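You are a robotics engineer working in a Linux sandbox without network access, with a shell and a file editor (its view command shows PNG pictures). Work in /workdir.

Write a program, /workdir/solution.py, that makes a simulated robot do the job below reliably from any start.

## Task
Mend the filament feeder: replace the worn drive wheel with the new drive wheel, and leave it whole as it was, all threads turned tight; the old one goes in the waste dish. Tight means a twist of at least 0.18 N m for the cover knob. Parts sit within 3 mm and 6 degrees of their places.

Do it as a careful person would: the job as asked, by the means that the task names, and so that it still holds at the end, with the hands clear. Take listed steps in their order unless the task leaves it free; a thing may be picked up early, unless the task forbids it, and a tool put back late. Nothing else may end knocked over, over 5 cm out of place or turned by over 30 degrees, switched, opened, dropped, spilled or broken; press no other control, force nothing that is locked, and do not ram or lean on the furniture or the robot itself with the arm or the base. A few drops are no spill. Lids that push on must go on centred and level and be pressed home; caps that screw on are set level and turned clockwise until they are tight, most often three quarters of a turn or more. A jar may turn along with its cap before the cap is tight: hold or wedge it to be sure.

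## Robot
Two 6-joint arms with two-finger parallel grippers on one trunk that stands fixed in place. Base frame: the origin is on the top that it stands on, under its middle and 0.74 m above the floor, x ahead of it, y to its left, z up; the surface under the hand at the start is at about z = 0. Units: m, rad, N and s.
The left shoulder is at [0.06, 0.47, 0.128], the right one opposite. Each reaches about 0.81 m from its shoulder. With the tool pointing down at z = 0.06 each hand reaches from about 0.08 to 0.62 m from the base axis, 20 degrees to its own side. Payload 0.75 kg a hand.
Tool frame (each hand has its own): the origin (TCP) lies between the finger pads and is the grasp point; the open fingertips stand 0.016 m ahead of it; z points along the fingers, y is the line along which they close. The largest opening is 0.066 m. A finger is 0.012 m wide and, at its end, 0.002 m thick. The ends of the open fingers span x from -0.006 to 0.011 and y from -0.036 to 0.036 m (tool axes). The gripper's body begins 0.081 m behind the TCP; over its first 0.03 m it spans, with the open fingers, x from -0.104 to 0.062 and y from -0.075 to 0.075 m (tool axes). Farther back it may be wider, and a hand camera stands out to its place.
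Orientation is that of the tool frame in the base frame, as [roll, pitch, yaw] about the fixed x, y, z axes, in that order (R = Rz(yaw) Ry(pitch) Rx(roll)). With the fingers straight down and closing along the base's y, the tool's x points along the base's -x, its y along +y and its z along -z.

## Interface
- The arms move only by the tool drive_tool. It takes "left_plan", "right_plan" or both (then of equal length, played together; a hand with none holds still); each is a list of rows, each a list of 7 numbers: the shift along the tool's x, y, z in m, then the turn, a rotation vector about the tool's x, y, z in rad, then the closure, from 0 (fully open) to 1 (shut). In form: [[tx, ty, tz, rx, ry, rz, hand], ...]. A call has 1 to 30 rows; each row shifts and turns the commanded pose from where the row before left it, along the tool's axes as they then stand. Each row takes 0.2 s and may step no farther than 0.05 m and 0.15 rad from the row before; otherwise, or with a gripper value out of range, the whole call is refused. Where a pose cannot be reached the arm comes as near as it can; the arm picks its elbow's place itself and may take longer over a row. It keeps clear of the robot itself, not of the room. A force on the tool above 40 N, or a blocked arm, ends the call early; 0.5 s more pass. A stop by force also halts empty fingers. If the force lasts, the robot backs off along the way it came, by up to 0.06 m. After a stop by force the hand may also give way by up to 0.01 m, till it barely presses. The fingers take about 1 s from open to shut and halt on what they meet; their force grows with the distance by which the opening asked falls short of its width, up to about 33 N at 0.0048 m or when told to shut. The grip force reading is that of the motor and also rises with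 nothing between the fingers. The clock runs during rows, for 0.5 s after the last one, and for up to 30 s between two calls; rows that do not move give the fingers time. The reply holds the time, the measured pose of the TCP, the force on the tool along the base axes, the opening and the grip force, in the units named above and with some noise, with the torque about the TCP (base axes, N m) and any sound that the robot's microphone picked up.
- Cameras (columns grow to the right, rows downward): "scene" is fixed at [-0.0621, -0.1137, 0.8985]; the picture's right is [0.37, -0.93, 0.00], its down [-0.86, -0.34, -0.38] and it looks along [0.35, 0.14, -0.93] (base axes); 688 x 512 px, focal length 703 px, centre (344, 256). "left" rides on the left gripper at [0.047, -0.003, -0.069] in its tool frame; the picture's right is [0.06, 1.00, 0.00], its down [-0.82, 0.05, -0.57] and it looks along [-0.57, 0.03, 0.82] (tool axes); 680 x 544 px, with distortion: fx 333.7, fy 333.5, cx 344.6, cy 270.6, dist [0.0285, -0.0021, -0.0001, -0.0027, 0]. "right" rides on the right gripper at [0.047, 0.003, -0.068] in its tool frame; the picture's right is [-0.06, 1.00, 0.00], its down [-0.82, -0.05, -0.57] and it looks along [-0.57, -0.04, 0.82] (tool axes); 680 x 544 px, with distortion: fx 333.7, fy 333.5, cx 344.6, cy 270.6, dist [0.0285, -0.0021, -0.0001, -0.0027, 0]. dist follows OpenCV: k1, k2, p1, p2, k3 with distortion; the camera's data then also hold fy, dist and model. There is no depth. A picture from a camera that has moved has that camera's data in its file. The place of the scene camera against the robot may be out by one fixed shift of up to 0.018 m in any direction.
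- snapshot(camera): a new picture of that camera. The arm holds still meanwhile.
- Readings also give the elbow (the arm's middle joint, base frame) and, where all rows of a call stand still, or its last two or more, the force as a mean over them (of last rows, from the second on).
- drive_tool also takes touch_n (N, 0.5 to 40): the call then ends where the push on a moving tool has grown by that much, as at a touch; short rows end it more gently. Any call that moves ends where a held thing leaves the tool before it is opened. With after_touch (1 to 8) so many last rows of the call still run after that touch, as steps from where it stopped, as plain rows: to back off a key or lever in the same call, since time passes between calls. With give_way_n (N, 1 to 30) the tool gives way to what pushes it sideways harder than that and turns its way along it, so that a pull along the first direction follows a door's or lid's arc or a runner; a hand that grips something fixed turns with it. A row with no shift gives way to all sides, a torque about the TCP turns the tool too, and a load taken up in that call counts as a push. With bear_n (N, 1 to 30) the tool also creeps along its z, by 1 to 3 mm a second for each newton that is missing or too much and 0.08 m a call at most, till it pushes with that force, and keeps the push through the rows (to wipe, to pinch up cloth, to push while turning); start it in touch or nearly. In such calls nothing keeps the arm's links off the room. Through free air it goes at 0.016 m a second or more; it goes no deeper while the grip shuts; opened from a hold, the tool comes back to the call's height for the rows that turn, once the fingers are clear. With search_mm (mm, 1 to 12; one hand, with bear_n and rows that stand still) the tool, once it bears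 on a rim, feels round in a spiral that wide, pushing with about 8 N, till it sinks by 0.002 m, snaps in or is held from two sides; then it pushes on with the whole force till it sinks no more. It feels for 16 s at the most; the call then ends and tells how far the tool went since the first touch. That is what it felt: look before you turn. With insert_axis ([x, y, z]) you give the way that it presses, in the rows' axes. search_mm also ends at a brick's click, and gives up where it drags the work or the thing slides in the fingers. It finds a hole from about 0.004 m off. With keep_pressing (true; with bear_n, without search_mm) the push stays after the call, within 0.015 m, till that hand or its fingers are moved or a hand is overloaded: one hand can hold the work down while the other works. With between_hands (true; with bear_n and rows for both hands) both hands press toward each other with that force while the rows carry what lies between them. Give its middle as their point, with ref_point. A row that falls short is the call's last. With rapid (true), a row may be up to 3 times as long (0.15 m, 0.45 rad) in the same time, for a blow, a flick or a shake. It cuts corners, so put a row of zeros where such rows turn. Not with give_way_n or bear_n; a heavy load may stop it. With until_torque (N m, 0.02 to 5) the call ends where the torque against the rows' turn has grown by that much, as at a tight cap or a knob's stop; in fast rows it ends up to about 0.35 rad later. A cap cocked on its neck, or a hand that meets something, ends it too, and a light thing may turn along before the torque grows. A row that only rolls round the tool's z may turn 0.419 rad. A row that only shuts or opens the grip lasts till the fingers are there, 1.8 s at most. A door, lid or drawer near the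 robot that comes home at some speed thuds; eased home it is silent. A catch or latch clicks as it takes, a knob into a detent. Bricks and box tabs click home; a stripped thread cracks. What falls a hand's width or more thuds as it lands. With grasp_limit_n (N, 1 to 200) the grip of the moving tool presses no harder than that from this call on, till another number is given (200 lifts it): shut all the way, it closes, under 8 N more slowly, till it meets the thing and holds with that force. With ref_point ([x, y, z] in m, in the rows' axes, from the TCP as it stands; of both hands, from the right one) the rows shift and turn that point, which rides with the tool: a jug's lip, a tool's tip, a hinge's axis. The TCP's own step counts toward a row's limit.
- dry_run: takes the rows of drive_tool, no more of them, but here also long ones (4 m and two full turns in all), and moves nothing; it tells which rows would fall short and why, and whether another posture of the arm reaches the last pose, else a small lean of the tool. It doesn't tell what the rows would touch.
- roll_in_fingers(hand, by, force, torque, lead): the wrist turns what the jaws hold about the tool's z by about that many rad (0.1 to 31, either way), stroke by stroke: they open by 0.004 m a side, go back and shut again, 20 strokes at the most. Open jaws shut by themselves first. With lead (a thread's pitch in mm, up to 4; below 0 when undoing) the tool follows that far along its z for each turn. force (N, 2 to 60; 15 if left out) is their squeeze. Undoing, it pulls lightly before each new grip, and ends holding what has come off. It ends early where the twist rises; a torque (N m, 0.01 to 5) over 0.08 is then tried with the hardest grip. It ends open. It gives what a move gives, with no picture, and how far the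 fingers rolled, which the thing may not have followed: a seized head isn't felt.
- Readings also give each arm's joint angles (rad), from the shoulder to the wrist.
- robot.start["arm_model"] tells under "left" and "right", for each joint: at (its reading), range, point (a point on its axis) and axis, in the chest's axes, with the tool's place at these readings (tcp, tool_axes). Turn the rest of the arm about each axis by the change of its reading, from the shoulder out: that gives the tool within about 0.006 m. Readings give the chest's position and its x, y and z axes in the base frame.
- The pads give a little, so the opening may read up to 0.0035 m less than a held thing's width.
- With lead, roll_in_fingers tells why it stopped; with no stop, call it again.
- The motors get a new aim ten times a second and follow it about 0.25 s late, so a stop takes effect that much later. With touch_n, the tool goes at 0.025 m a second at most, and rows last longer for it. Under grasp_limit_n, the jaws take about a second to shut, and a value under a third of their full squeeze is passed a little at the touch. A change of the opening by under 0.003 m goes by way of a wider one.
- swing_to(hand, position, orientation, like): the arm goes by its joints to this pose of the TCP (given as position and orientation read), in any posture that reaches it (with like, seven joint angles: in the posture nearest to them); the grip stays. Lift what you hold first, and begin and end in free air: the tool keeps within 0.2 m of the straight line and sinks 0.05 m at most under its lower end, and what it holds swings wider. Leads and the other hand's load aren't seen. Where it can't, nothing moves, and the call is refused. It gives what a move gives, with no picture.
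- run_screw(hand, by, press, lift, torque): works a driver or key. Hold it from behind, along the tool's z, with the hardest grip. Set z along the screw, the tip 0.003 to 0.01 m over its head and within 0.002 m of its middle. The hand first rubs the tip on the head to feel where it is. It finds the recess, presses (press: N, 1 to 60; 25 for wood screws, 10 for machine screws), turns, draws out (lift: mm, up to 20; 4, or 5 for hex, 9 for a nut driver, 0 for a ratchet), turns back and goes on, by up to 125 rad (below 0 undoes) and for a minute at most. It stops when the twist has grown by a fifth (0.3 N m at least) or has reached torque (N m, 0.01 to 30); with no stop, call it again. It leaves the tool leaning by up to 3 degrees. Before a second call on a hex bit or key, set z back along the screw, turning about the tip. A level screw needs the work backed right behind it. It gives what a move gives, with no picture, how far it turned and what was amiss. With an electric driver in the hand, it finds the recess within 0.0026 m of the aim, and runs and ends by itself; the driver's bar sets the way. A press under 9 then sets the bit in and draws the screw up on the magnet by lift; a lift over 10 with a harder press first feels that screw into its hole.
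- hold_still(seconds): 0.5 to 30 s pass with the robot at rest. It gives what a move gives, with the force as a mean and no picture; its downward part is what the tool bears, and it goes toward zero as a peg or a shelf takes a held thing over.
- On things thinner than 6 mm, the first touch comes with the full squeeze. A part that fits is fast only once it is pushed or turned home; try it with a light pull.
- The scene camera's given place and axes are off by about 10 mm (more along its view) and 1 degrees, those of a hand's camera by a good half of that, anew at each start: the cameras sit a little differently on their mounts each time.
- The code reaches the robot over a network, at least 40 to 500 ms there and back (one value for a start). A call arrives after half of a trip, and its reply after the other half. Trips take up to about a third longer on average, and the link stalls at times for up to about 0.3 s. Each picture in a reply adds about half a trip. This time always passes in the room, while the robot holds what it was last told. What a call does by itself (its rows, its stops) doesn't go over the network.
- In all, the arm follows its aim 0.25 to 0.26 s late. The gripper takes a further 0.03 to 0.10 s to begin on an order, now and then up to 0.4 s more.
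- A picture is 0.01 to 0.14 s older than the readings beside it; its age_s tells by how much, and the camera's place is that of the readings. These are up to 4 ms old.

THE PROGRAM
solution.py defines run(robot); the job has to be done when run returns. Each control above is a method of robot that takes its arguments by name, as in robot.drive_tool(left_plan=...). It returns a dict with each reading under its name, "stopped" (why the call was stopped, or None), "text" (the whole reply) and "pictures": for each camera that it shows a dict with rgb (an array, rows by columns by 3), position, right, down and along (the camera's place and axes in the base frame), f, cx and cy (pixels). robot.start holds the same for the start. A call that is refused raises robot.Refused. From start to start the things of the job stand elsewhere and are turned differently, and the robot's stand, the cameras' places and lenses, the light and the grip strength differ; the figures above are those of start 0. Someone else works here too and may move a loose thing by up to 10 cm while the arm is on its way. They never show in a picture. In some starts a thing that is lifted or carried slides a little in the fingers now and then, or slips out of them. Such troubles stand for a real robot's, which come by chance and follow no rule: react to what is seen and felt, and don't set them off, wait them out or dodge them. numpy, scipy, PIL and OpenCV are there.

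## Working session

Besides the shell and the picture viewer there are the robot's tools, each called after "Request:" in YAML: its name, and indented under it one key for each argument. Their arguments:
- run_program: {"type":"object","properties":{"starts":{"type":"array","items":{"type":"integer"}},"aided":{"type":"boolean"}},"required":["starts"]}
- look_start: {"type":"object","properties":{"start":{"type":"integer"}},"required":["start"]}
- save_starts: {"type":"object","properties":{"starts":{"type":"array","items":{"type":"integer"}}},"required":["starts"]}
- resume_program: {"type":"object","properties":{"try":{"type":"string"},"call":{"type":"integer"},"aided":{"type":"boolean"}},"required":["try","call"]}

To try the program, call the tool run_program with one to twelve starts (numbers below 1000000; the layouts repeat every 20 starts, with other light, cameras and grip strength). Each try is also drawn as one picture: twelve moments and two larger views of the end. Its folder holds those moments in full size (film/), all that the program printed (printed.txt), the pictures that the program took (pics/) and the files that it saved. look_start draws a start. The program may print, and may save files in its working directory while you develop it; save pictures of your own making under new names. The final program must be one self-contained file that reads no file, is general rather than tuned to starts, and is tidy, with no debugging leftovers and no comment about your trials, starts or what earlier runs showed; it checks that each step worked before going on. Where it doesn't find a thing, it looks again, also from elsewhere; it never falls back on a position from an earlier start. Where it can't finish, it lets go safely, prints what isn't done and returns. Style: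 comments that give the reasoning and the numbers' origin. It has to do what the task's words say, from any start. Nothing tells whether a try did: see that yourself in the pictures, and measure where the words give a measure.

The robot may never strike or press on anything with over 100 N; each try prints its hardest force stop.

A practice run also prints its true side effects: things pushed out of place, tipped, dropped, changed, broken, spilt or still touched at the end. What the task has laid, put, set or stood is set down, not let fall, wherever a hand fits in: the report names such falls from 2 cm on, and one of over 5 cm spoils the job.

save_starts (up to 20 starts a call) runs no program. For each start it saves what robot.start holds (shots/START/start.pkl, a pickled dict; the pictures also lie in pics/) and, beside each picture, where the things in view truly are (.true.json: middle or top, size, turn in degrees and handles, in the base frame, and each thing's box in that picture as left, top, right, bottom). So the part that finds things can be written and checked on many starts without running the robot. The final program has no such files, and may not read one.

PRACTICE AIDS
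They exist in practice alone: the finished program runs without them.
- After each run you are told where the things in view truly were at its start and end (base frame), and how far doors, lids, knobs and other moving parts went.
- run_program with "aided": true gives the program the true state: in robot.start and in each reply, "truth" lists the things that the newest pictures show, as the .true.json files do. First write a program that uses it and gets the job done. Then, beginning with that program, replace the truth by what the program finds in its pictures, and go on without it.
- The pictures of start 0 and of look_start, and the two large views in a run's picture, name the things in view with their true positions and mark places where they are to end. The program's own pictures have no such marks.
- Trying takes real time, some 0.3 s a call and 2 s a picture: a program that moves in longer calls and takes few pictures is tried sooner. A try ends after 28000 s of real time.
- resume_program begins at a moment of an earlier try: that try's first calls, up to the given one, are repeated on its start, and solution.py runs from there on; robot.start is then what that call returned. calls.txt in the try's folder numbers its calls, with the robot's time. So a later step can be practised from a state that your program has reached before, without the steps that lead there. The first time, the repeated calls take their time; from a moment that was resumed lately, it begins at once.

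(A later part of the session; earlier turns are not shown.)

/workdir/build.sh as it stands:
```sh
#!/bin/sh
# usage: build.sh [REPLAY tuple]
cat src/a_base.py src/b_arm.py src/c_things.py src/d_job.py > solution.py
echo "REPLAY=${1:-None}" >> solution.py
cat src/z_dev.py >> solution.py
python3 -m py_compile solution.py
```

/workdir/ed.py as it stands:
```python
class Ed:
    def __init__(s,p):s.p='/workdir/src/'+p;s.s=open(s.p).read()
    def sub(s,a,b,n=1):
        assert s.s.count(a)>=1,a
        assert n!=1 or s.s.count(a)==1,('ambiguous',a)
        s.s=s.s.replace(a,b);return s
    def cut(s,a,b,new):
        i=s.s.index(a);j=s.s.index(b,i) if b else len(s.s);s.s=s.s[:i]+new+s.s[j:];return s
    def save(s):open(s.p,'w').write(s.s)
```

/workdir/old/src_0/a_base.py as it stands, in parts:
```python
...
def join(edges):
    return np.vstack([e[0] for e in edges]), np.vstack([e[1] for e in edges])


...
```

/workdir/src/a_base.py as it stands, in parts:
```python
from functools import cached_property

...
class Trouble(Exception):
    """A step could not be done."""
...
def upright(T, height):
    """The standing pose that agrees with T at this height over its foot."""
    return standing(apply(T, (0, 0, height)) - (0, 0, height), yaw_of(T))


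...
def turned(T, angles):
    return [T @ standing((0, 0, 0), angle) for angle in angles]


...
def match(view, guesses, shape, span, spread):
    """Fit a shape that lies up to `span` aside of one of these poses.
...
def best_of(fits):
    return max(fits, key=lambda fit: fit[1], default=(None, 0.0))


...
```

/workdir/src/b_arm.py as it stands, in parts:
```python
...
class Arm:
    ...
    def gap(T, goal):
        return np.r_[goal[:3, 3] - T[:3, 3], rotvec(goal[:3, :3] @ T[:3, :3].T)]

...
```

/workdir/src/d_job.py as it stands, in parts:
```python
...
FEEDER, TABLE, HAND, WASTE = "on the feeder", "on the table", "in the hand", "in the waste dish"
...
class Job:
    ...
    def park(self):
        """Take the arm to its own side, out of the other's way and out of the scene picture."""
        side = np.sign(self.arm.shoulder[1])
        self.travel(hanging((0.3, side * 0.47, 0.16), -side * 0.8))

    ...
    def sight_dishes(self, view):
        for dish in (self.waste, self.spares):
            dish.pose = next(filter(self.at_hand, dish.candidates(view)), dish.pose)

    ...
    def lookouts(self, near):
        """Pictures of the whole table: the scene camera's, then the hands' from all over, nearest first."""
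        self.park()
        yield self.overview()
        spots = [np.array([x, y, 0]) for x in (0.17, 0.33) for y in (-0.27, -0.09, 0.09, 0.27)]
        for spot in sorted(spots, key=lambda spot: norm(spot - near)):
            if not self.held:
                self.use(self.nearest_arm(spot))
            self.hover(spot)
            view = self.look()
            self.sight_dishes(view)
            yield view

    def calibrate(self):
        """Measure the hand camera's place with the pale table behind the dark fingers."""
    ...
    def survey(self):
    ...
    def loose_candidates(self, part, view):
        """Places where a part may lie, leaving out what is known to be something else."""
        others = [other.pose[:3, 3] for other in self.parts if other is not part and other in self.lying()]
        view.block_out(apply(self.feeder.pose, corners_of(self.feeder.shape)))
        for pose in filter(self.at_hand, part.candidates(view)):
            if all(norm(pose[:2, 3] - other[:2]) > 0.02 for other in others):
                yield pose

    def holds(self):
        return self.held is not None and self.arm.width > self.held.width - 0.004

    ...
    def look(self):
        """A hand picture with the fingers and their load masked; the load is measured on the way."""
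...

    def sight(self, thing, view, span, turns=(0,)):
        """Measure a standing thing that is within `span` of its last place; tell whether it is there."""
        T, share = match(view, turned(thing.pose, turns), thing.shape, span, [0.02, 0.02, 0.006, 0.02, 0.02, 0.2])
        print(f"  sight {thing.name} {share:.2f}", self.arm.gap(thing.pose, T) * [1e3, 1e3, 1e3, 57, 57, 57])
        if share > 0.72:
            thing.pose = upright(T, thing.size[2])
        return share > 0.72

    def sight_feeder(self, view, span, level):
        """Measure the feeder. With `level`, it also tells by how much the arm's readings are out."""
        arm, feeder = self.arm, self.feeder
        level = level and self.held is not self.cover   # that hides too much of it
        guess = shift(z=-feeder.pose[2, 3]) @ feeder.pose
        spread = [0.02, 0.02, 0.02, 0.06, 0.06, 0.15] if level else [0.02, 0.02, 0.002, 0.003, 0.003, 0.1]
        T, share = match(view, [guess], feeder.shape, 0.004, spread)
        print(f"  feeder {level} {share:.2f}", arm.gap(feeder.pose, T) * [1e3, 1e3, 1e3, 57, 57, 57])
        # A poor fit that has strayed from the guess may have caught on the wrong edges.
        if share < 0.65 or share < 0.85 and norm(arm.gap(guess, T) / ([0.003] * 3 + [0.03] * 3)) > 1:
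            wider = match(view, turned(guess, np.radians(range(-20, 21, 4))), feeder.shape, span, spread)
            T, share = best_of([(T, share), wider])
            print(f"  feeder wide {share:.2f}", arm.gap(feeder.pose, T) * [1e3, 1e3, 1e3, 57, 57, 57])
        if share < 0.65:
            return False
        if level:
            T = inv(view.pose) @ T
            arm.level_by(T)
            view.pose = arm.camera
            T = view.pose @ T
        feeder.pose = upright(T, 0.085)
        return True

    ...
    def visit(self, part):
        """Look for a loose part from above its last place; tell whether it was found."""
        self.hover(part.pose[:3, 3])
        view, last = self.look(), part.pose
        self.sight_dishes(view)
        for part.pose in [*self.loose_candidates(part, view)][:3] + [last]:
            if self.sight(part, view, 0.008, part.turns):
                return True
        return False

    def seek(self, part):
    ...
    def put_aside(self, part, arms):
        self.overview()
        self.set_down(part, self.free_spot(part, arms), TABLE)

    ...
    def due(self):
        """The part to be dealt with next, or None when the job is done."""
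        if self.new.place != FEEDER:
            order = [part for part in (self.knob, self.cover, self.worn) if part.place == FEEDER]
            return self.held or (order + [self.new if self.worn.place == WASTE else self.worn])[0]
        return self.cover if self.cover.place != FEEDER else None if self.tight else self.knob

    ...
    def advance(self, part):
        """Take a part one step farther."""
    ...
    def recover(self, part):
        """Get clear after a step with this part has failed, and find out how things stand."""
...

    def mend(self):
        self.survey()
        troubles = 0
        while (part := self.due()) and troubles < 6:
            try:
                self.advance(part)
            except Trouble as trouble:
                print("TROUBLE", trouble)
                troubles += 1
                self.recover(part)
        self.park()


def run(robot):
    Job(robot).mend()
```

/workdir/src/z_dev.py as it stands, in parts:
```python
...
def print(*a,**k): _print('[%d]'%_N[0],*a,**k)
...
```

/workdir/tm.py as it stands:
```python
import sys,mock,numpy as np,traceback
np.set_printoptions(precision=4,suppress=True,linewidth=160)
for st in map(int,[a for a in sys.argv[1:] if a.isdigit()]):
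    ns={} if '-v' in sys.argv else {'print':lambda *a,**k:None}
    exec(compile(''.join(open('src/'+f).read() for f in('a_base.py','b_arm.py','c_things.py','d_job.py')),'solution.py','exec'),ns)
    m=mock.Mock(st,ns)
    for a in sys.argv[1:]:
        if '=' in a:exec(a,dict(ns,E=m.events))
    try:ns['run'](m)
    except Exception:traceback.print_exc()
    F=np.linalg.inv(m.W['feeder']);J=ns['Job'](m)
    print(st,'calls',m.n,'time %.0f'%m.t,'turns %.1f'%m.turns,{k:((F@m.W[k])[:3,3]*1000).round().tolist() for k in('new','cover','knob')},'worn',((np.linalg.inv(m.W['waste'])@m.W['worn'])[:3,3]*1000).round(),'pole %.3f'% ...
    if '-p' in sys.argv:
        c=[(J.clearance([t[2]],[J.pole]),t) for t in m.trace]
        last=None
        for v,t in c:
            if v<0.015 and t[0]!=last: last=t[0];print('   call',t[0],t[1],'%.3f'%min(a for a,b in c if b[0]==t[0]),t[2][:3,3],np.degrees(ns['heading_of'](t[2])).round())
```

View /workdir/my/a.png

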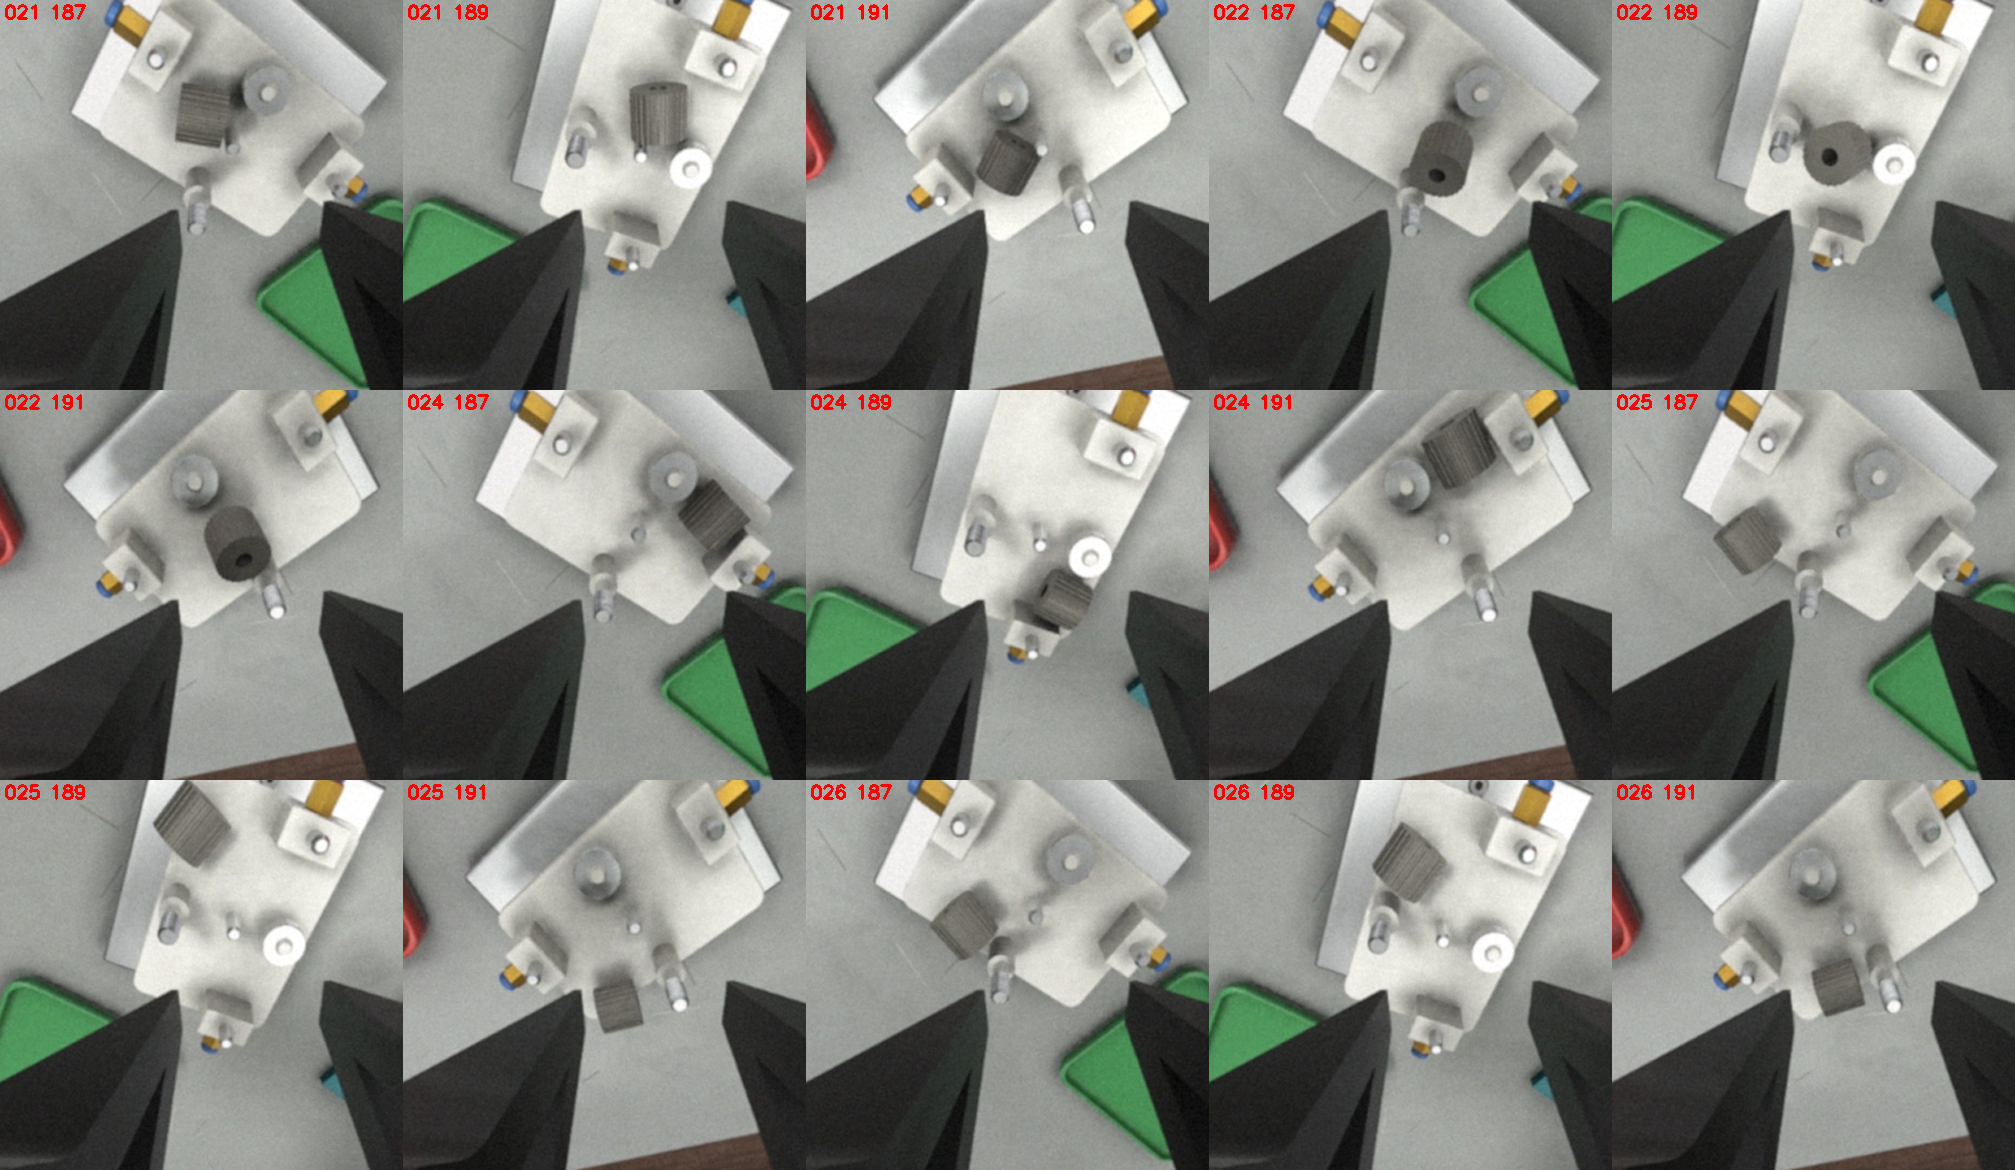

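```bash
cd /workdir && mkdir -p old/src_4 && cp src/*.py old/src_4/ && python3 - <<'E'
from ed import Ed
e=Ed('d_job.py')
e.cut('    def sight(self, thing, view, span, turns=(0,)):','    def sight_feeder(','''    def sight(self, thing, view, span, guesses=()):
        """Measure a standing thing within `span` of its last pose or of other guesses; tell whether it is there."""
        T, share = best_of(match(view, poses, thing.shape, span, [0.02, 0.02, 0.006, 0.02, 0.02, 0.2])
                           for poses in guesses or [[thing.pose]])
        print(f"  sight {thing.name} {share:.2f}", self.arm.gap(thing.pose, T) * [1e3, 1e3, 1e3, 57, 57, 57])
        if share > 0.72:
            thing.pose = upright(T, thing.size[2])
        return share > 0.72

''')
e.sub('''        view, last = self.look(), part.pose
        self.sight_dishes(view)
        for part.pose in [*self.loose_candidates(part, view)][:3] + [last]:
            if self.sight(part, view, 0.008, part.turns):
                return True
        return False
''','''        view = self.look()
        self.sight_dishes(view)
        guesses = [*self.loose_candidates(part, view)][:3] + [part.pose]
        return self.sight(part, view, 0.008, [turned(guess, part.turns) for guess in guesses])
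''')
e.cut('    def mend(self):',None,'''    def mend(self):
        """Work step by step. Ten steps do the job; the rest are there for hand-overs and troubles."""
        self.survey()
        failed = None
        for _ in range(30):
            try:
                if failed:
                    self.recover(failed)
                failed = self.due()
                if failed is None:
                    return
                self.advance(failed)
                failed = None
            except Trouble as trouble:
                print(f"TROUBLE: {trouble}")
        raise Trouble("too many steps have failed")

    def leave(self):
        """End with empty hands, clear of the work."""
        with suppress(Trouble):
            if self.holds():
                self.put_aside(self.held, [self.arm])
        with suppress(Trouble):
            self.park()

    def undone(self):
        goals = {self.worn: WASTE, self.new: FEEDER, self.cover: FEEDER, self.knob: FEEDER}
        items = [f"the {part.name} is not {goal}" for part, goal in goals.items() if part.place != goal]
        return items + ["the knob has not been tightened"] * (not self.tight)


def run(robot):
    job = Job(robot)
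    try:
        job.mend()
    except Trouble as trouble:
        print(f"Giving up: {trouble}.")
    job.leave()
    print("Not done: " + "; ".join(job.undone()) + "." if job.undone() else "Done.")
''')
e.save()
Ed('a_base.py').sub('from functools import cached_property','from contextlib import suppress\nfrom functools import cached_property').save()
E
./build.sh && python3 tm.py 0 8
```

```text
0 calls 387 time 527 turns 6.0 {'new': [0.0, 0.0, 60.0], 'cover': [-0.0, -1.0, 78.0], 'knob': [0.0, -20.0, 86.0]} worn [1. 1. 4.] pole 0.027 []
8 calls 614 time 808 turns 6.0 {'new': [0.0, 0.0, 60.0], 'cover': [-0.0, 0.0, 78.0], 'knob': [0.0, -20.0, 86.0]} worn [2. 1. 4.] pole 0.003 []
```

Request:
run_program:
  starts: [201,204,205,206,208,209,212,214,215,216,217,219]
  aided: true

```text
start 201: the program ran to its end; ended at 671 s after 453 calls; force stops 0; side effects: none; picture: runs/027_start201/film.png
truly, at the start (base frame, m): filament feeder middle [0.211, -0.014, 0.05], turned 120.0 degrees; new drive wheel middle [0.227, 0.134, 0.008], turned 85.0 degrees; feeder cover middle [0.212, -0.013, 0.082], turned 120.0 degrees; cover knob middle [0.228, -0.004, 0.092], turned 120.0 degrees; worn drive wheel middle [0.211, -0.014, 0.068], turned 120.0 degrees; waste top [0.269, -0.185, 0.004], turned 72.0 degrees; spares dish middle [0.325, 0.2, 0.007], turned 67.0 degrees; waste dish middle [0.269, -0.185, 0.011], turned 72.0 degrees
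truly, at the end (base frame, m): filament feeder middle [0.218, -0.013, 0.05], turned 132.0 degrees; new drive wheel middle [0.218, -0.013, 0.068], turned -94.0 degrees; feeder cover middle [0.219, -0.012, 0.082], turned 132.0 degrees; cover knob middle [0.233, 0.001, 0.092], turned -72.0 degrees; worn drive wheel middle [0.269, -0.179, 0.012], turned 156.0 degrees; waste top [0.269, -0.184, 0.004], turned 72.0 degrees; green wiping cloth middle [0.344, -0.732, 0.023], its own corners [[0.383, -0.837, 0.002], [0.379, -0.749, 0.001], [0.279, -0.653, 0.001], [0.372, -0.778, 0.024]], 18% lying open; spares dish middle [0.325, 0.2, 0.007], turned 67.0 degrees; waste dish middle [0.269, -0.184, 0.011], turned 72.0 degrees; cloth tray middle [0.062, -0.725, 0.013], turned 90.0 degrees
0.12  0.42]
[395]   feeder False 0.78 [ 1.36 -0.25  0.11 -0.09  0.01  1.51]
[395]   feeder wide 0.78 [ 1.36 -0.25  0.11 -0.09  0.01  1.51]
[395]   seated knob 0.99 [-0.44  0.43  3.99] [-0.09  0.29] 30.2
[396]   centred [-0.13  0.23  0.21  0.21 -0.13 -0.1 ]
[401]   feeder False 0.83 [ 1.18 -0.07  0.15 -0.09 -0.01  0.54]
[401]   seated knob 0.98 [-0.25  0.46  3.37] [-0.03  0.49] 28.2
[401]   centred [ 0.54 -0.58  0.89  0.16 -0.1   0.73]
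[406]   feeder False 0.84 [ 0.16 -0.22 -0.21 -0.04  0.04  0.06]
[406]   seated knob 0.98 [-0.36  0.45  2.95] [-0.16  0.46] -7.4
[406]   centred [ 0.13  0.16  1.31  0.36 -0.07  0.6 ]
[411]   feeder False 0.83 [ 0.08  0.02  0.01 -0.09  0.02 -0.01]
[411]   seated knob 0.97 [-0.31  0.45  2.41] [-0.13  0.38] 28.0
[411]   centred [ 0.32 -0.39  1.84  0.16  0.02  0.86]
[416]   feeder False 0.83 [-0.26 -0.19  0.31 -0.09  0.04  0.18]
[416]   seated knob 0.97 [-0.36  0.44  1.98] [-0.03  0.35] 28.3
[417]   centred [-0.24  0.22 -0.54 -0.01  0.35  0.29]
[422]   feeder False 0.84 [ 0.74  0.08 -0.14 -0.08  0.01  0.63]
[422]   seated knob 0.99 [-0.26  0.39  1.29] [-0.11  0.5 ] 26.3
[422]   centred [ 0.35  0.15 -0.61 -0.18  0.32  1.03]
[427]   feeder False 0.82 [ 0.62  0.    0.06 -0.06 -0.01  0.68]
[427]   seated knob 0.99 [-0.31  0.33  0.82] [-0.14  0.44] 25.2
[427]   centred [ 0.01  0.96 -0.39 -0.03  0.25  1.39]
[432]   feeder False 0.82 [ 0.91  0.    0.1  -0.07 -0.03  0.57]
[432]   seated knob 0.97 [-0.33  0.39  0.4 ] [-0.11  0.48] 24.5
[432]   centred [-0.53  0.7  -1.58 -0.07  0.27  1.43]
[434]    > stopped in row 28 (right hand): the torque grew by the amount asked; the commanded pose is now the measured one
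[437]   feeder False 0.77 [-0.2  -0.   -0.02 -0.11 -0.01  0.18]
[437]   seated knob 0.98 [-0.51  0.35  0.05] [-0.01  0.49] 1.3
[438]   centred [ 0.23 -0.72 -2.   -0.51  0.1   0.21]
[440]   pressed [0.8, 3.5, 18.1] 0.01 0.0252
[441]   final False 16.1 0.32 [1.0, 1.8, 18.4]
[444]   feeder False 0.77 [ 0.24 -0.18 -0.1   0.01  0.08 -0.23]
[444]   seated knob 1.00 [ 0.04  0.49 -0.48] [-0.15  0.41] 22.0
[444]   turned 15.3
[445]   centred [ 0.41  0.24 -1.28  0.14 -0.41 -1.13]
[447]   pressed [2.7, 4.2, 18.8] 0.06 0.0252
[448]    > stopped in row 4 (right hand): the torque grew by the amount asked; the commanded pose is now the measured one
[448]   final True 3.1 -0.04 [1.5, 3.0, 2.6]
[451]   feeder False 0.76 [-0.07 -0.2   0.06  0.05  0.07  0.06]
[451]   seated knob 0.98 [ 0.13  0.43 -0.51] [-0.23  0.46] 19.0
[451]   turned 3.0
[453] Done.

start 204: the program ran to its end; ended at 562 s after 421 calls; force stops 0; side effects: none; picture: runs/027_start204/film.png
truly, at the start (base frame, m): filament feeder middle [0.148, 0.016, 0.05], turned 72.0 degrees; new drive wheel middle [0.15, -0.103, 0.008], turned 180.0 degrees; feeder cover middle [0.149, 0.015, 0.082], turned 72.0 degrees; cover knob middle [0.167, 0.009, 0.092], turned 72.0 degrees; worn drive wheel middle [0.148, 0.016, 0.068], turned 72.0 degrees; waste top [0.199, -0.28, 0.004], turned 56.0 degrees; waste dish middle [0.199, -0.28, 0.011], turned 56.0 degrees; spares dish middle [0.144, 0.183, 0.007], turned 62.0 degrees
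truly, at the end (base frame, m): filament feeder middle [0.154, 0.018, 0.05], turned 77.0 degrees; new drive wheel middle [0.154, 0.018, 0.068], turned 141.0 degrees; feeder cover middle [0.155, 0.018, 0.082], turned 76.0 degrees; cover knob middle [0.174, 0.014, 0.092], turned 113.0 degrees; worn drive wheel middle [0.201, -0.275, 0.012], turned 145.0 degrees; waste top [0.201, -0.277, 0.004], turned 56.0 degrees; waste dish middle [0.201, -0.277, 0.011], turned 56.0 degrees; spares dish middle [0.144, 0.183, 0.007], turned 62.0 degrees
8 -0.66 -0.64  0.53  0.08 -2.15]
[362]   feeder False 0.95 [ 0.54  0.15 -0.1   0.12 -0.08 -0.54]
[362]   seated knob 0.99 [0.21 0.07 2.52] [-0.34 -0.03] 35.3
[363]   centred [-0.4   0.05  0.71  0.23 -0.26  0.1 ]
[368]   feeder False 0.94 [ 0.4   0.19  0.    0.19 -0.12  0.18]
[368]   seated knob 0.99 [0.18 0.04 1.99] [-0.28  0.09] 0.9
[368]   centred [-0.34  0.48  1.54  0.02 -0.36 -1.55]
[373]   feeder False 0.94 [ 0.09  0.66  0.2   0.18 -0.1   0.15]
[373]   seated knob 0.97 [ 0.21 -0.07  1.49] [-0.27  0.13] 3.9
[374]   centred [ 0.52  0.74 -1.16  0.33 -0.24  0.02]
[379]   feeder False 0.75 [ 0.33  0.15 -0.3   0.1  -0.16  0.13]
[379]   seated knob 0.96 [ 0.1  -0.05  1.11] [-0.35  0.  ] 5.9
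[380]   centred [ 0.73 -0.01  0.32 -0.08 -0.39  0.35]
[385]   feeder False 0.87 [-0.    0.15  0.53  0.03 -0.05 -0.02]
[385]   seated knob 1.00 [ 0.14 -0.17  0.46] [-0.21  0.03] 7.9
[385]   centred [-0.59  0.7   1.24  0.01 -0.23 -1.82]
[390]   feeder False 0.88 [ 0.8   0.33  0.13  0.02 -0.02  0.32]
[390]   seated knob 0.99 [ 0.19  0.14 -0.17] [-0.27  0.11] 5.4
[391]   centred [-0.09 -0.62 -0.07 -0.01 -0.17  0.33]
[393]    > stopped in row 4 (left hand): the torque grew by the amount asked; the commanded pose is now the measured one
[396]   feeder False 0.92 [ 0.18 -0.33 -0.35  0.12 -0.01 -0.21]
[396]   seated knob 0.99 [0.07 0.34 0.08] [-0.17 -0.05] 23.3
[396]   centred [ 0.17 -0.34 -0.26  0.07  0.26  1.21]
[398]   pressed [1.3, -1.8, 20.1] -0.13 0.0254
[399]   final False -15.4 0.22 [-0.6, 4.7, 13.8]
[402]   feeder False 0.86 [-0.02  0.16  0.11  0.1   0.04 -0.05]
[402]   seated knob 0.99 [ 0.14  0.13 -0.18] [-0.12  0.22] 13.6
[402]   turned 9.7
[404]   centred [ 0.83  0.15  0.49 -0.22  0.31 -0.18]
[406]   pressed [1.7, -1.3, 19.3] -0.11 0.0254
[407]    > stopped in row 10 (left hand): the torque grew by the amount asked; the commanded pose is now the measured one
[407]   final True -10.6 -0.09 [-1.7, 6.0, 0.0]
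[411]   feeder False 0.96 [ 0.28  0.15 -0.14  0.21 -0.12  0.08]
[411]   seated knob 0.98 [0.17 0.28 0.  ] [-0.27  0.22] 8.8
[411]   turned 4.8
[413]   centred [ 0.01 -0.3   1.75  0.23  0.02 -0.03]
[415]   pressed [0.5, -1.8, 19.6] -0.03 0.0257
[416]    > stopped in row 13 (left hand): the torque grew by the amount asked; the commanded pose is now the measured one
[416]   final True -14.6 -0.01 [-1.6, 7.0, 0.7]
[419]   feeder False 0.88 [ 0.18  0.34  0.02  0.1  -0.08 -0.19]
[419]   seated knob 0.99 [ 0.22  0.25 -0.06] [-0.36  0.15] 8.0
[419]   turned 0.8
[421] Done.

start 205: the program crashed; ended at 328 s after 259 calls; force stops 0; side effects: fd cover is still touched; picture: runs/027_start205/film.png
truly, at the start (base frame, m): filament feeder middle [0.173, 0.004, 0.05], turned -46.0 degrees; new drive wheel middle [0.289, 0.028, 0.008], turned -51.0 degrees; feeder cover middle [0.172, 0.003, 0.082], turned -46.0 degrees; cover knob middle [0.158, -0.01, 0.092], turned -46.0 degrees; worn drive wheel middle [0.173, 0.004, 0.068], turned -46.0 degrees; waste top [0.226, 0.223, 0.004], turned -111.0 degrees; waste dish middle [0.226, 0.223, 0.011], turned -111.0 degrees; spares dish middle [0.197, -0.247, 0.007], turned -53.0 degrees
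truly, at the end (base frame, m): filament feeder middle [0.17, 0.003, 0.05], turned -44.0 degrees; new drive wheel middle [0.17, 0.003, 0.068], turned 62.0 degrees; feeder cover middle [0.332, 0.12, 0.004], turned -60.0 degrees; cover knob middle [0.102, 0.129, 0.007], turned 101.0 degrees; worn drive wheel middle [0.229, 0.217, 0.012], turned -116.0 degrees; waste top [0.226, 0.222, 0.004], turned -111.0 degrees; waste dish middle [0.226, 0.222, 0.011], turned -111.0 degrees; spares dish middle [0.197, -0.247, 0.007], turned -53.0 degrees
3 -0.04]
[223]   width 0.0163
[223] STEP new wheel in the hand
[227]   in hand new wheel 0.92 [-0.16  0.18 -0.23  0.04 -0.88  0.  ]
[227]   feeder True 0.82 [-0.08  0.18  0.24 -0.03 -0.01 -0.01]
[227]   offset [-1.06 -0.44 46.46] [ 0.1  -0.76] -66.0
[229]   in hand new wheel 0.92 [-0.4   0.1   0.3  -0.37 -0.74 -0.04]
[229]   feeder True 0.82 [-0.22  0.12  0.13  0.07  0.05  0.05]
[229]   offset [-0.03  0.58 35.02] [ 0.32 -0.69] -66.4
[231]   in hand new wheel 0.95 [ 0.01  0.01 -0.1  -0.09 -0.32 -0.01]
[231]   feeder False 0.81 [ 0.33 -0.14 -0.13 -0.01 -0.1   0.04]
[231]   offset [ 0.28 -0.31 28.53] [ 0.01 -0.61] -66.4
[233]   in hand new wheel 0.96 [ 0.02 -0.04  0.03  0.17  0.23 -0.04]
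[233]   feeder False 0.78 [-0.01 -0.15 -0.29 -0.02 -0.03 -0.04]
[233]   offset [-0.57  0.41 26.39] [ 0.14 -0.27] -66.3
[241]   in hand new wheel 0.90 [-0.31  0.23 -0.12 -0.91 -1.04  0.01]
[241]   feeder False 0.78 [ 0.07  0.03 -0.16  0.01  0.01 -0.05]
[241]   offset [ 0.04 -0.24  1.26] [ 1.05 -0.62] -66.3
[245]   feeder False 0.84 [ 0.08  0.24  0.17 -0.01 -0.06  0.  ]
[245]   seated new wheel 0.91 [ 0.41 -1.28  2.81] [-0.06  0.05] -0.3
[245] STEP cover on the table
[248]   sight cover 1.00 [ 0.51 -2.4  -0.32 -1.23 -0.08 -0.04]
[252]   sight cover 0.99 [-0.45  1.01  0.31 -1.23  0.26  0.09]
[254]   sight cover 0.94 [ 0.21 -0.01  0.15 -1.21  0.2   0.03]
[256]   sight cover 0.95 [-0.15  0.1  -0.09 -1.2   0.27 -0.05]
[257]   grasp miss [ 1.   -0.08  0.15 -0.04 -0.5   0.1 ]
[259]   width 0.0514
[259] STEP cover in the hand
Traceback (most recent call last):
  File "solution.py", line 1481, in run
    try: _run(_Spy(robot))
         ~~~~^^^^^^^^^^^^^
  File "solution.py", line 1414, in run
    job.mend()
    ~~~~~~~~^^
  File "solution.py", line 1391, in mend
    self.advance(failed)
    ~~~~~~~~~~~~^^^^^^^^
  File "solution.py", line 1467, in _a
    return _advance(self,part)
  File "solution.py", line 1360, in advance
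    self.fit(part)
    ~~~~~~~~^^^^^^
  File "solution.py", line 1211, in fit
    self.slip_on(part, self.heading_at_feeder(part))
    ~~~~~~~~~~~~^^^^^^^^^^^^^^^^^^^^^^^^^^^^^^^^^^^^
  File "solution.py", line 1188, in slip_on
    arm.error = part.arm_error.copy()
                ^^^^^^^^^^^^^^
AttributeError: 'Part' object has no attribute 'arm_error'

start 206: the program ran to its end; ended at 599 s after 437 calls; force stops 0; side effects: none; picture: runs/027_start206/film.png
truly, at the start (base frame, m): filament feeder middle [0.356, -0.095, 0.05], turned 88.0 degrees; new drive wheel middle [0.234, 0.176, 0.008], turned 68.0 degrees; feeder cover middle [0.357, -0.095, 0.082], turned 88.0 degrees; cover knob middle [0.376, -0.096, 0.092], turned 88.0 degrees; worn drive wheel middle [0.356, -0.095, 0.068], turned 88.0 degrees; waste top [0.308, -0.247, 0.004], turned 54.0 degrees; waste dish middle [0.308, -0.247, 0.011], turned 54.0 degrees; spares dish middle [0.356, 0.165, 0.007], turned 109.0 degrees
truly, at the end (base frame, m): filament feeder middle [0.363, -0.099, 0.05], turned 95.0 degrees; new drive wheel middle [0.363, -0.099, 0.068], turned -93.0 degrees; feeder cover middle [0.364, -0.099, 0.082], turned 95.0 degrees; cover knob middle [0.383, -0.098, 0.092], turned -62.0 degrees; worn drive wheel middle [0.31, -0.242, 0.012], turned 73.0 degrees; waste top [0.31, -0.246, 0.004], turned 54.0 degrees; waste dish middle [0.31, -0.246, 0.011], turned 54.0 degrees; spares dish middle [0.356, 0.165, 0.007], turned 109.0 degrees
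.2  -0.04 -0.1   0.04]
[377]   seated knob 0.99 [-0.73  0.3   3.98] [-0.33  0.41] 3.5
[378]   centred [-0.29  0.44  1.99  0.16 -0.15  0.45]
[383]   feeder False 0.79 [ 1.08 -0.84  0.59 -0.06 -0.05  0.96]
[383]   seated knob 1.00 [-0.59  0.44  3.34] [-0.23  0.26] 0.6
[383]   centred [ 0.22 -0.05  0.14  0.2  -0.14  1.44]
[388]   feeder False 0.79 [ 0.34 -0.28  0.18 -0.04 -0.06  0.12]
[388]   seated knob 1.00 [-0.47  0.45  2.83] [-0.3   0.37] -1.5
[389]   centred [ 0.16  0.03 -0.44  0.09 -0.22  0.42]
[394]   feeder False 0.74 [ 0.63 -0.1  -0.47 -0.06 -0.04  0.56]
[394]   seated knob 0.99 [-0.51  0.47  2.32] [-0.2  0.4] 32.2
[394]   centred [-0.1   0.85  0.54  0.28 -0.16  1.86]
[399]   feeder False 0.88 [-0.27 -0.41  0.02  0.1  -0.03  0.06]
[399]   seated knob 0.99 [-0.13  0.33  1.92] [-0.24  0.5 ] -7.5
[400]   centred [ 0.62  0.79  2.13  0.32 -0.08  0.58]
[405]   feeder False 0.86 [ 0.01  0.12 -0.19  0.09  0.01 -0.08]
[405]   seated knob 1.00 [-0.11  0.32  1.57] [-0.38  0.24] 27.7
[405]   centred [ 0.4  -1.06  1.88  0.18  0.12  0.5 ]
[410]   feeder False 0.82 [0.16 0.29 0.01 0.08 0.01 0.06]
[410]   seated knob 1.00 [-0.13  0.32  1.07] [-0.36  0.27] 28.0
[410]   centred [-0.58 -0.86  1.96  0.2   0.17  0.34]
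[415]   feeder False 0.84 [-0.09  0.05  0.03  0.07  0.03 -0.18]
[415]   seated knob 1.00 [-0.14  0.33  0.55] [-0.32  0.18] 28.4
[416]   centred [ 0.77  0.46 -0.15  0.34  0.1   0.44]
[418]    > stopped in row 27 (right hand): the torque grew by the amount asked; the commanded pose is now the measured one
[421]   feeder False 0.81 [ 0.48  0.14  0.21  0.09 -0.02  0.27]
[421]   seated knob 0.98 [-0.17  0.34  0.06] [-0.36  0.43] 10.9
[421]   centred [-0.08 -0.64 -0.67  0.07  0.27  0.88]
[423]   pressed [3.0, 2.9, 20.3] -0.06 0.0256
[424]    > stopped in row 13 (right hand): the torque grew by the amount asked; the commanded pose is now the measured one
[424]   final True 14.8 -0.03 [1.6, 2.0, 2.7]
[427]   feeder False 0.81 [ 0.15 -0.32 -0.12  0.1  -0.03 -0.18]
[427]   seated knob 0.99 [-0.03  0.4  -0.1 ] [-0.17  0.51] 32.8
[427]   turned 14.0
[429]   centred [ 0.01  0.18 -1.59 -0.06  0.21  0.16]
[431]   pressed [-2.2, -1.8, 14.5] 0.02 0.0256
[432]    > stopped in row 4 (right hand): the torque grew by the amount asked; the commanded pose is now the measured one
[432]   final True 2.4 -0.19 [0.7, 1.3, 3.0]
[435]   feeder False 0.80 [ 0.76  0.34  0.08  0.1  -0.05  0.64]
[435]   seated knob 0.99 [-0.07  0.34 -0.1 ] [-0.35  0.39] -5.4
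[435]   turned 2.2
[437] Done.

start 208: the program crashed; ended at 535 s after 343 calls; force stops 0; side effects: fd cover is still touched; picture: runs/027_start208/film.png
truly, at the start (base frame, m): filament feeder middle [0.145, 0.0, 0.05], turned -55.0 degrees; new drive wheel middle [0.079, -0.213, 0.008], turned -143.0 degrees; feeder cover middle [0.144, 0.0, 0.082], turned -55.0 degrees; cover knob middle [0.128, -0.012, 0.092], turned -55.0 degrees; worn drive wheel middle [0.145, 0.0, 0.068], turned -55.0 degrees; waste top [0.141, 0.213, 0.004], turned -89.0 degrees; spares dish middle [0.212, -0.3, 0.007], turned -83.0 degrees; waste dish middle [0.141, 0.213, 0.011], turned -89.0 degrees
truly, at the end (base frame, m): filament feeder middle [0.135, -0.003, 0.05], turned -43.0 degrees; new drive wheel middle [0.135, -0.003, 0.068], turned -168.0 degrees; feeder cover middle [0.236, -0.173, 0.004], turned 55.0 degrees; cover knob middle [0.19, -0.141, 0.007], turned -58.0 degrees; worn drive wheel middle [0.15, 0.208, 0.012], turned 94.0 degrees; waste top [0.142, 0.211, 0.004], turned -89.0 degrees; spares dish middle [0.212, -0.3, 0.007], turned -83.0 degrees; waste dish middle [0.142, 0.211, 0.011], turned -89.0 degrees
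d new wheel 0.98 [ 0.2   0.02 -0.37 -0.11 -0.26 -0.18]
[299]   feeder True 0.73 [ 0.17 -0.57 -0.23 -0.17 -0.04  0.02]
[299]   offset [ 1.93 -0.38 34.71] [-0.14 -0.38] 101.7
[301]   in hand new wheel 0.96 [-0.07 -0.06  0.03  0.18 -0.24  0.16]
[301]   feeder False 0.73 [ 0.26  0.35  0.15  0.03  0.04 -0.04]
[301]   offset [ 0.06  0.06 26.53] [-0.21 -0.57] 101.8
[303]   in hand new wheel 0.97 [-0.06  0.    0.2   0.08  0.44  0.2 ]
[303]   feeder False 0.73 [-0.34 -0.01 -0.13  0.02  0.01  0.11]
[303]   offset [-0.09  0.15 22.66] [-0.64  0.38] 101.6
[312]   in hand new wheel 0.87 [ 0.39 -0.07 -0.55  0.1  -0.56  0.08]
[312]   feeder False 0.77 [-0.09  0.38 -0.02  0.02  0.04  0.12]
[312]   offset [-0.03 -0.85  1.74] [-0.45  0.51] 101.5
[316]   feeder False 0.81 [ 0.27 -0.17 -0.36  0.12 -0.   -0.23]
[316]   seated new wheel 0.95 [-0.08 -0.8   1.52] [ 0.15 -0.08] -0.5
[316] STEP cover on the table
[319]   sight cover 1.00 [ 0.02 -2.1   0.58 -0.18 -0.29 -0.32]
[323]   sight cover 0.28 [ 2.1  -2.04 -1.92  0.62 -0.37  0.39]
[323] TROUBLE: the cover is not where it was
[325] STEP cover on the table
[328]   sight cover 0.27 [ 4.75 -3.45  0.21  0.13 -0.08 -1.28]
[332]   sight cover 0.98 [ 2.12  9.74 -2.55  0.2  -0.31  3.8 ]
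[336]   sight cover 0.99 [-0.82  2.19  0.48 -0.38 -0.11  0.33]
[338]   sight cover 0.88 [ 0.61  0.19  0.12 -0.36 -0.09  0.05]
[340]   sight cover 0.94 [-0.6   0.44  0.1  -0.42 -0.13  0.02]
[341]   grasp miss [ 0.39 -0.61 -0.32  0.12 -0.07  0.29]
[343]   width 0.0512
[343] STEP cover in the hand
Traceback (most recent call last):
  File "solution.py", line 1481, in run
    try: _run(_Spy(robot))
         ~~~~^^^^^^^^^^^^^
  File "solution.py", line 1414, in run
    job.mend()
    ~~~~~~~~^^
  File "solution.py", line 1391, in mend
    self.advance(failed)
    ~~~~~~~~~~~~^^^^^^^^
  File "solution.py", line 1467, in _a
    return _advance(self,part)
  File "solution.py", line 1360, in advance
    self.fit(part)
    ~~~~~~~~^^^^^^
  File "solution.py", line 1211, in fit
    self.slip_on(part, self.heading_at_feeder(part))
    ~~~~~~~~~~~~^^^^^^^^^^^^^^^^^^^^^^^^^^^^^^^^^^^^
  File "solution.py", line 1188, in slip_on
    arm.error = part.arm_error.copy()
                ^^^^^^^^^^^^^^
AttributeError: 'Part' object has no attribute 'arm_error'

start 209: the program ran to its end; ended at 596 s after 401 calls; force stops 0; side effects: none; picture: runs/027_start209/film.png
truly, at the start (base frame, m): filament feeder middle [0.346, -0.071, 0.05], turned 90.0 degrees; new drive wheel middle [0.157, 0.015, 0.008], turned 85.0 degrees; feeder cover middle [0.347, -0.071, 0.082], turned 90.0 degrees; cover knob middle [0.367, -0.071, 0.092], turned 90.0 degrees; worn drive wheel middle [0.346, -0.071, 0.068], turned 90.0 degrees; waste top [0.232, -0.277, 0.004], turned 65.0 degrees; waste dish middle [0.232, -0.277, 0.011], turned 65.0 degrees; spares dish middle [0.329, 0.188, 0.007], turned 80.0 degrees
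truly, at the end (base frame, m): filament feeder middle [0.358, -0.076, 0.05], turned 91.0 degrees; new drive wheel middle [0.358, -0.076, 0.068], turned 1.0 degrees; feeder cover middle [0.359, -0.076, 0.082], turned 92.0 degrees; cover knob middle [0.379, -0.076, 0.092], turned -94.0 degrees; worn drive wheel middle [0.236, -0.273, 0.012], turned 69.0 degrees; waste top [0.234, -0.275, 0.004], turned 65.0 degrees; waste dish middle [0.234, -0.275, 0.011], turned 65.0 degrees; spares dish middle [0.329, 0.188, 0.007], turned 80.0 degrees
 [ 0.94 -0.39 -0.18 -0.   -0.05  0.45]
[336]   seated knob 0.96 [-0.76  0.24  3.53] [-0.44  0.17] 17.5
[337]   centred [ 0.77 -0.56 -0.99 -0.03 -0.01  0.18]
[342]   feeder False 0.89 [ 0.78 -0.21 -0.25  0.   -0.07  1.22]
[342]   seated knob 0.99 [-0.7   0.22  2.92] [-0.44  0.13] 16.4
[342]   centred [ 0.7   0.72 -1.02  0.23 -0.34 -0.01]
[347]   feeder False 0.92 [ 0.68 -0.08  0.19  0.02 -0.07  0.95]
[347]   seated knob 0.99 [-0.63  0.1   2.47] [-0.5   0.25] 14.0
[348]   centred [-0.57  0.   -1.57 -0.01 -0.07  0.2 ]
[353]   feeder False 0.93 [ 0.22 -1.71 -0.32  0.07 -0.06 -1.76]
[353]   seated knob 0.98 [-0.4   0.08  2.1 ] [-0.34  0.26] 14.9
[353]   centred [ 1.09 -0.25  0.23 -0.27  0.14  0.51]
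[358]   feeder False 0.91 [ 0.89  0.54  0.25  0.12 -0.05  0.81]
[358]   seated knob 0.99 [-0.29  0.09  1.48] [-0.64  0.11] 14.1
[358]   centred [0.48 0.72 2.   0.06 0.01 0.69]
[363]   feeder False 0.93 [ 1.08 -0.03  0.02  0.17 -0.11  1.24]
[363]   seated knob 1.00 [-0.24  0.    1.09] [-0.58  0.17] 13.1
[365]   centred [-0.03 -0.34 -0.33 -0.15  0.19  0.19]
[370]   feeder False 0.95 [ 0.83 -0.28 -0.02  0.12 -0.13  0.6 ]
[370]   seated knob 0.99 [-0.26  0.01  0.61] [-0.47  0.34] 10.5
[372]   centred [ 1.04 -0.38  1.26  0.28 -0.28  0.24]
[374]    > stopped in row 28 (right hand): the torque grew by the amount asked; the commanded pose is now the measured one
[377]   feeder False 0.92 [ 1.8  -1.18  0.03  0.18 -0.12 -2.23]
[377]   seated knob 0.99 [-0.3   0.01  0.14] [-0.49 -0.02] 23.5
[379]   centred [ 0.29 -0.34 -1.9  -0.53 -0.3   0.25]
[381]   pressed [-2.8, -3.5, 12.5] 0.01 0.0251
[382]   final True 15.6 0.36 [-3.5, -4.8, 12.8]
[385]   feeder False 0.95 [ 0.29  0.27 -0.16  0.12 -0.1   0.1 ]
[385]   seated knob 0.99 [-0.16  0.06 -0.01] [-0.51  0.01] 8.6
[385]   turned 14.9
[385]   centred [ 0.65 -0.88 -0.19 -0.16 -0.61 -1.72]
[387]   pressed [0.5, 0.7, 17.1] 0.29 0.0251
[388]   final True 16.8 0.43 [-6.6, -9.3, 14.0]
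[392]   feeder False 0.92 [-0.26  1.32  0.    0.15 -0.16 -1.32]
[392]   seated knob 0.99 [-0.27  0.02  0.12] [-0.56  0.14] 2.5
[392]   turned 6.1
[393]   centred [0.75 0.69 0.08 0.15 0.11 0.17]
[395]   pressed [3.0, 4.0, 18.6] 0.0 0.0251
[396]    > stopped in row 6 (right hand): the torque grew by the amount asked; the commanded pose is now the measured one
[396]   final True 5.7 -0.01 [2.7, 3.7, 2.2]
[399]   feeder False 0.85 [ 0.85  0.62  0.1   0.16 -0.15  0.91]
[399]   seated knob 0.98 [-0.5  -0.02  0.18] [-0.53  0.11] 2.2
[399]   turned 0.3
[401] Done.

start 212: the program crashed; ended at 340 s after 257 calls; force stops 0; side effects: fd cover is still touched; picture: runs/027_start212/film.png
truly, at the start (base frame, m): filament feeder middle [0.228, -0.024, 0.05], turned 139.0 degrees; new drive wheel middle [0.219, 0.183, 0.008], turned 71.0 degrees; feeder cover middle [0.228, -0.023, 0.082], turned 139.0 degrees; cover knob middle [0.241, -0.008, 0.092], turned 139.0 degrees; worn drive wheel middle [0.228, -0.024, 0.068], turned 139.0 degrees; waste top [0.302, -0.221, 0.004], turned 101.0 degrees; spares dish middle [0.309, 0.177, 0.007], turned 77.0 degrees; waste dish middle [0.302, -0.221, 0.011], turned 101.0 degrees
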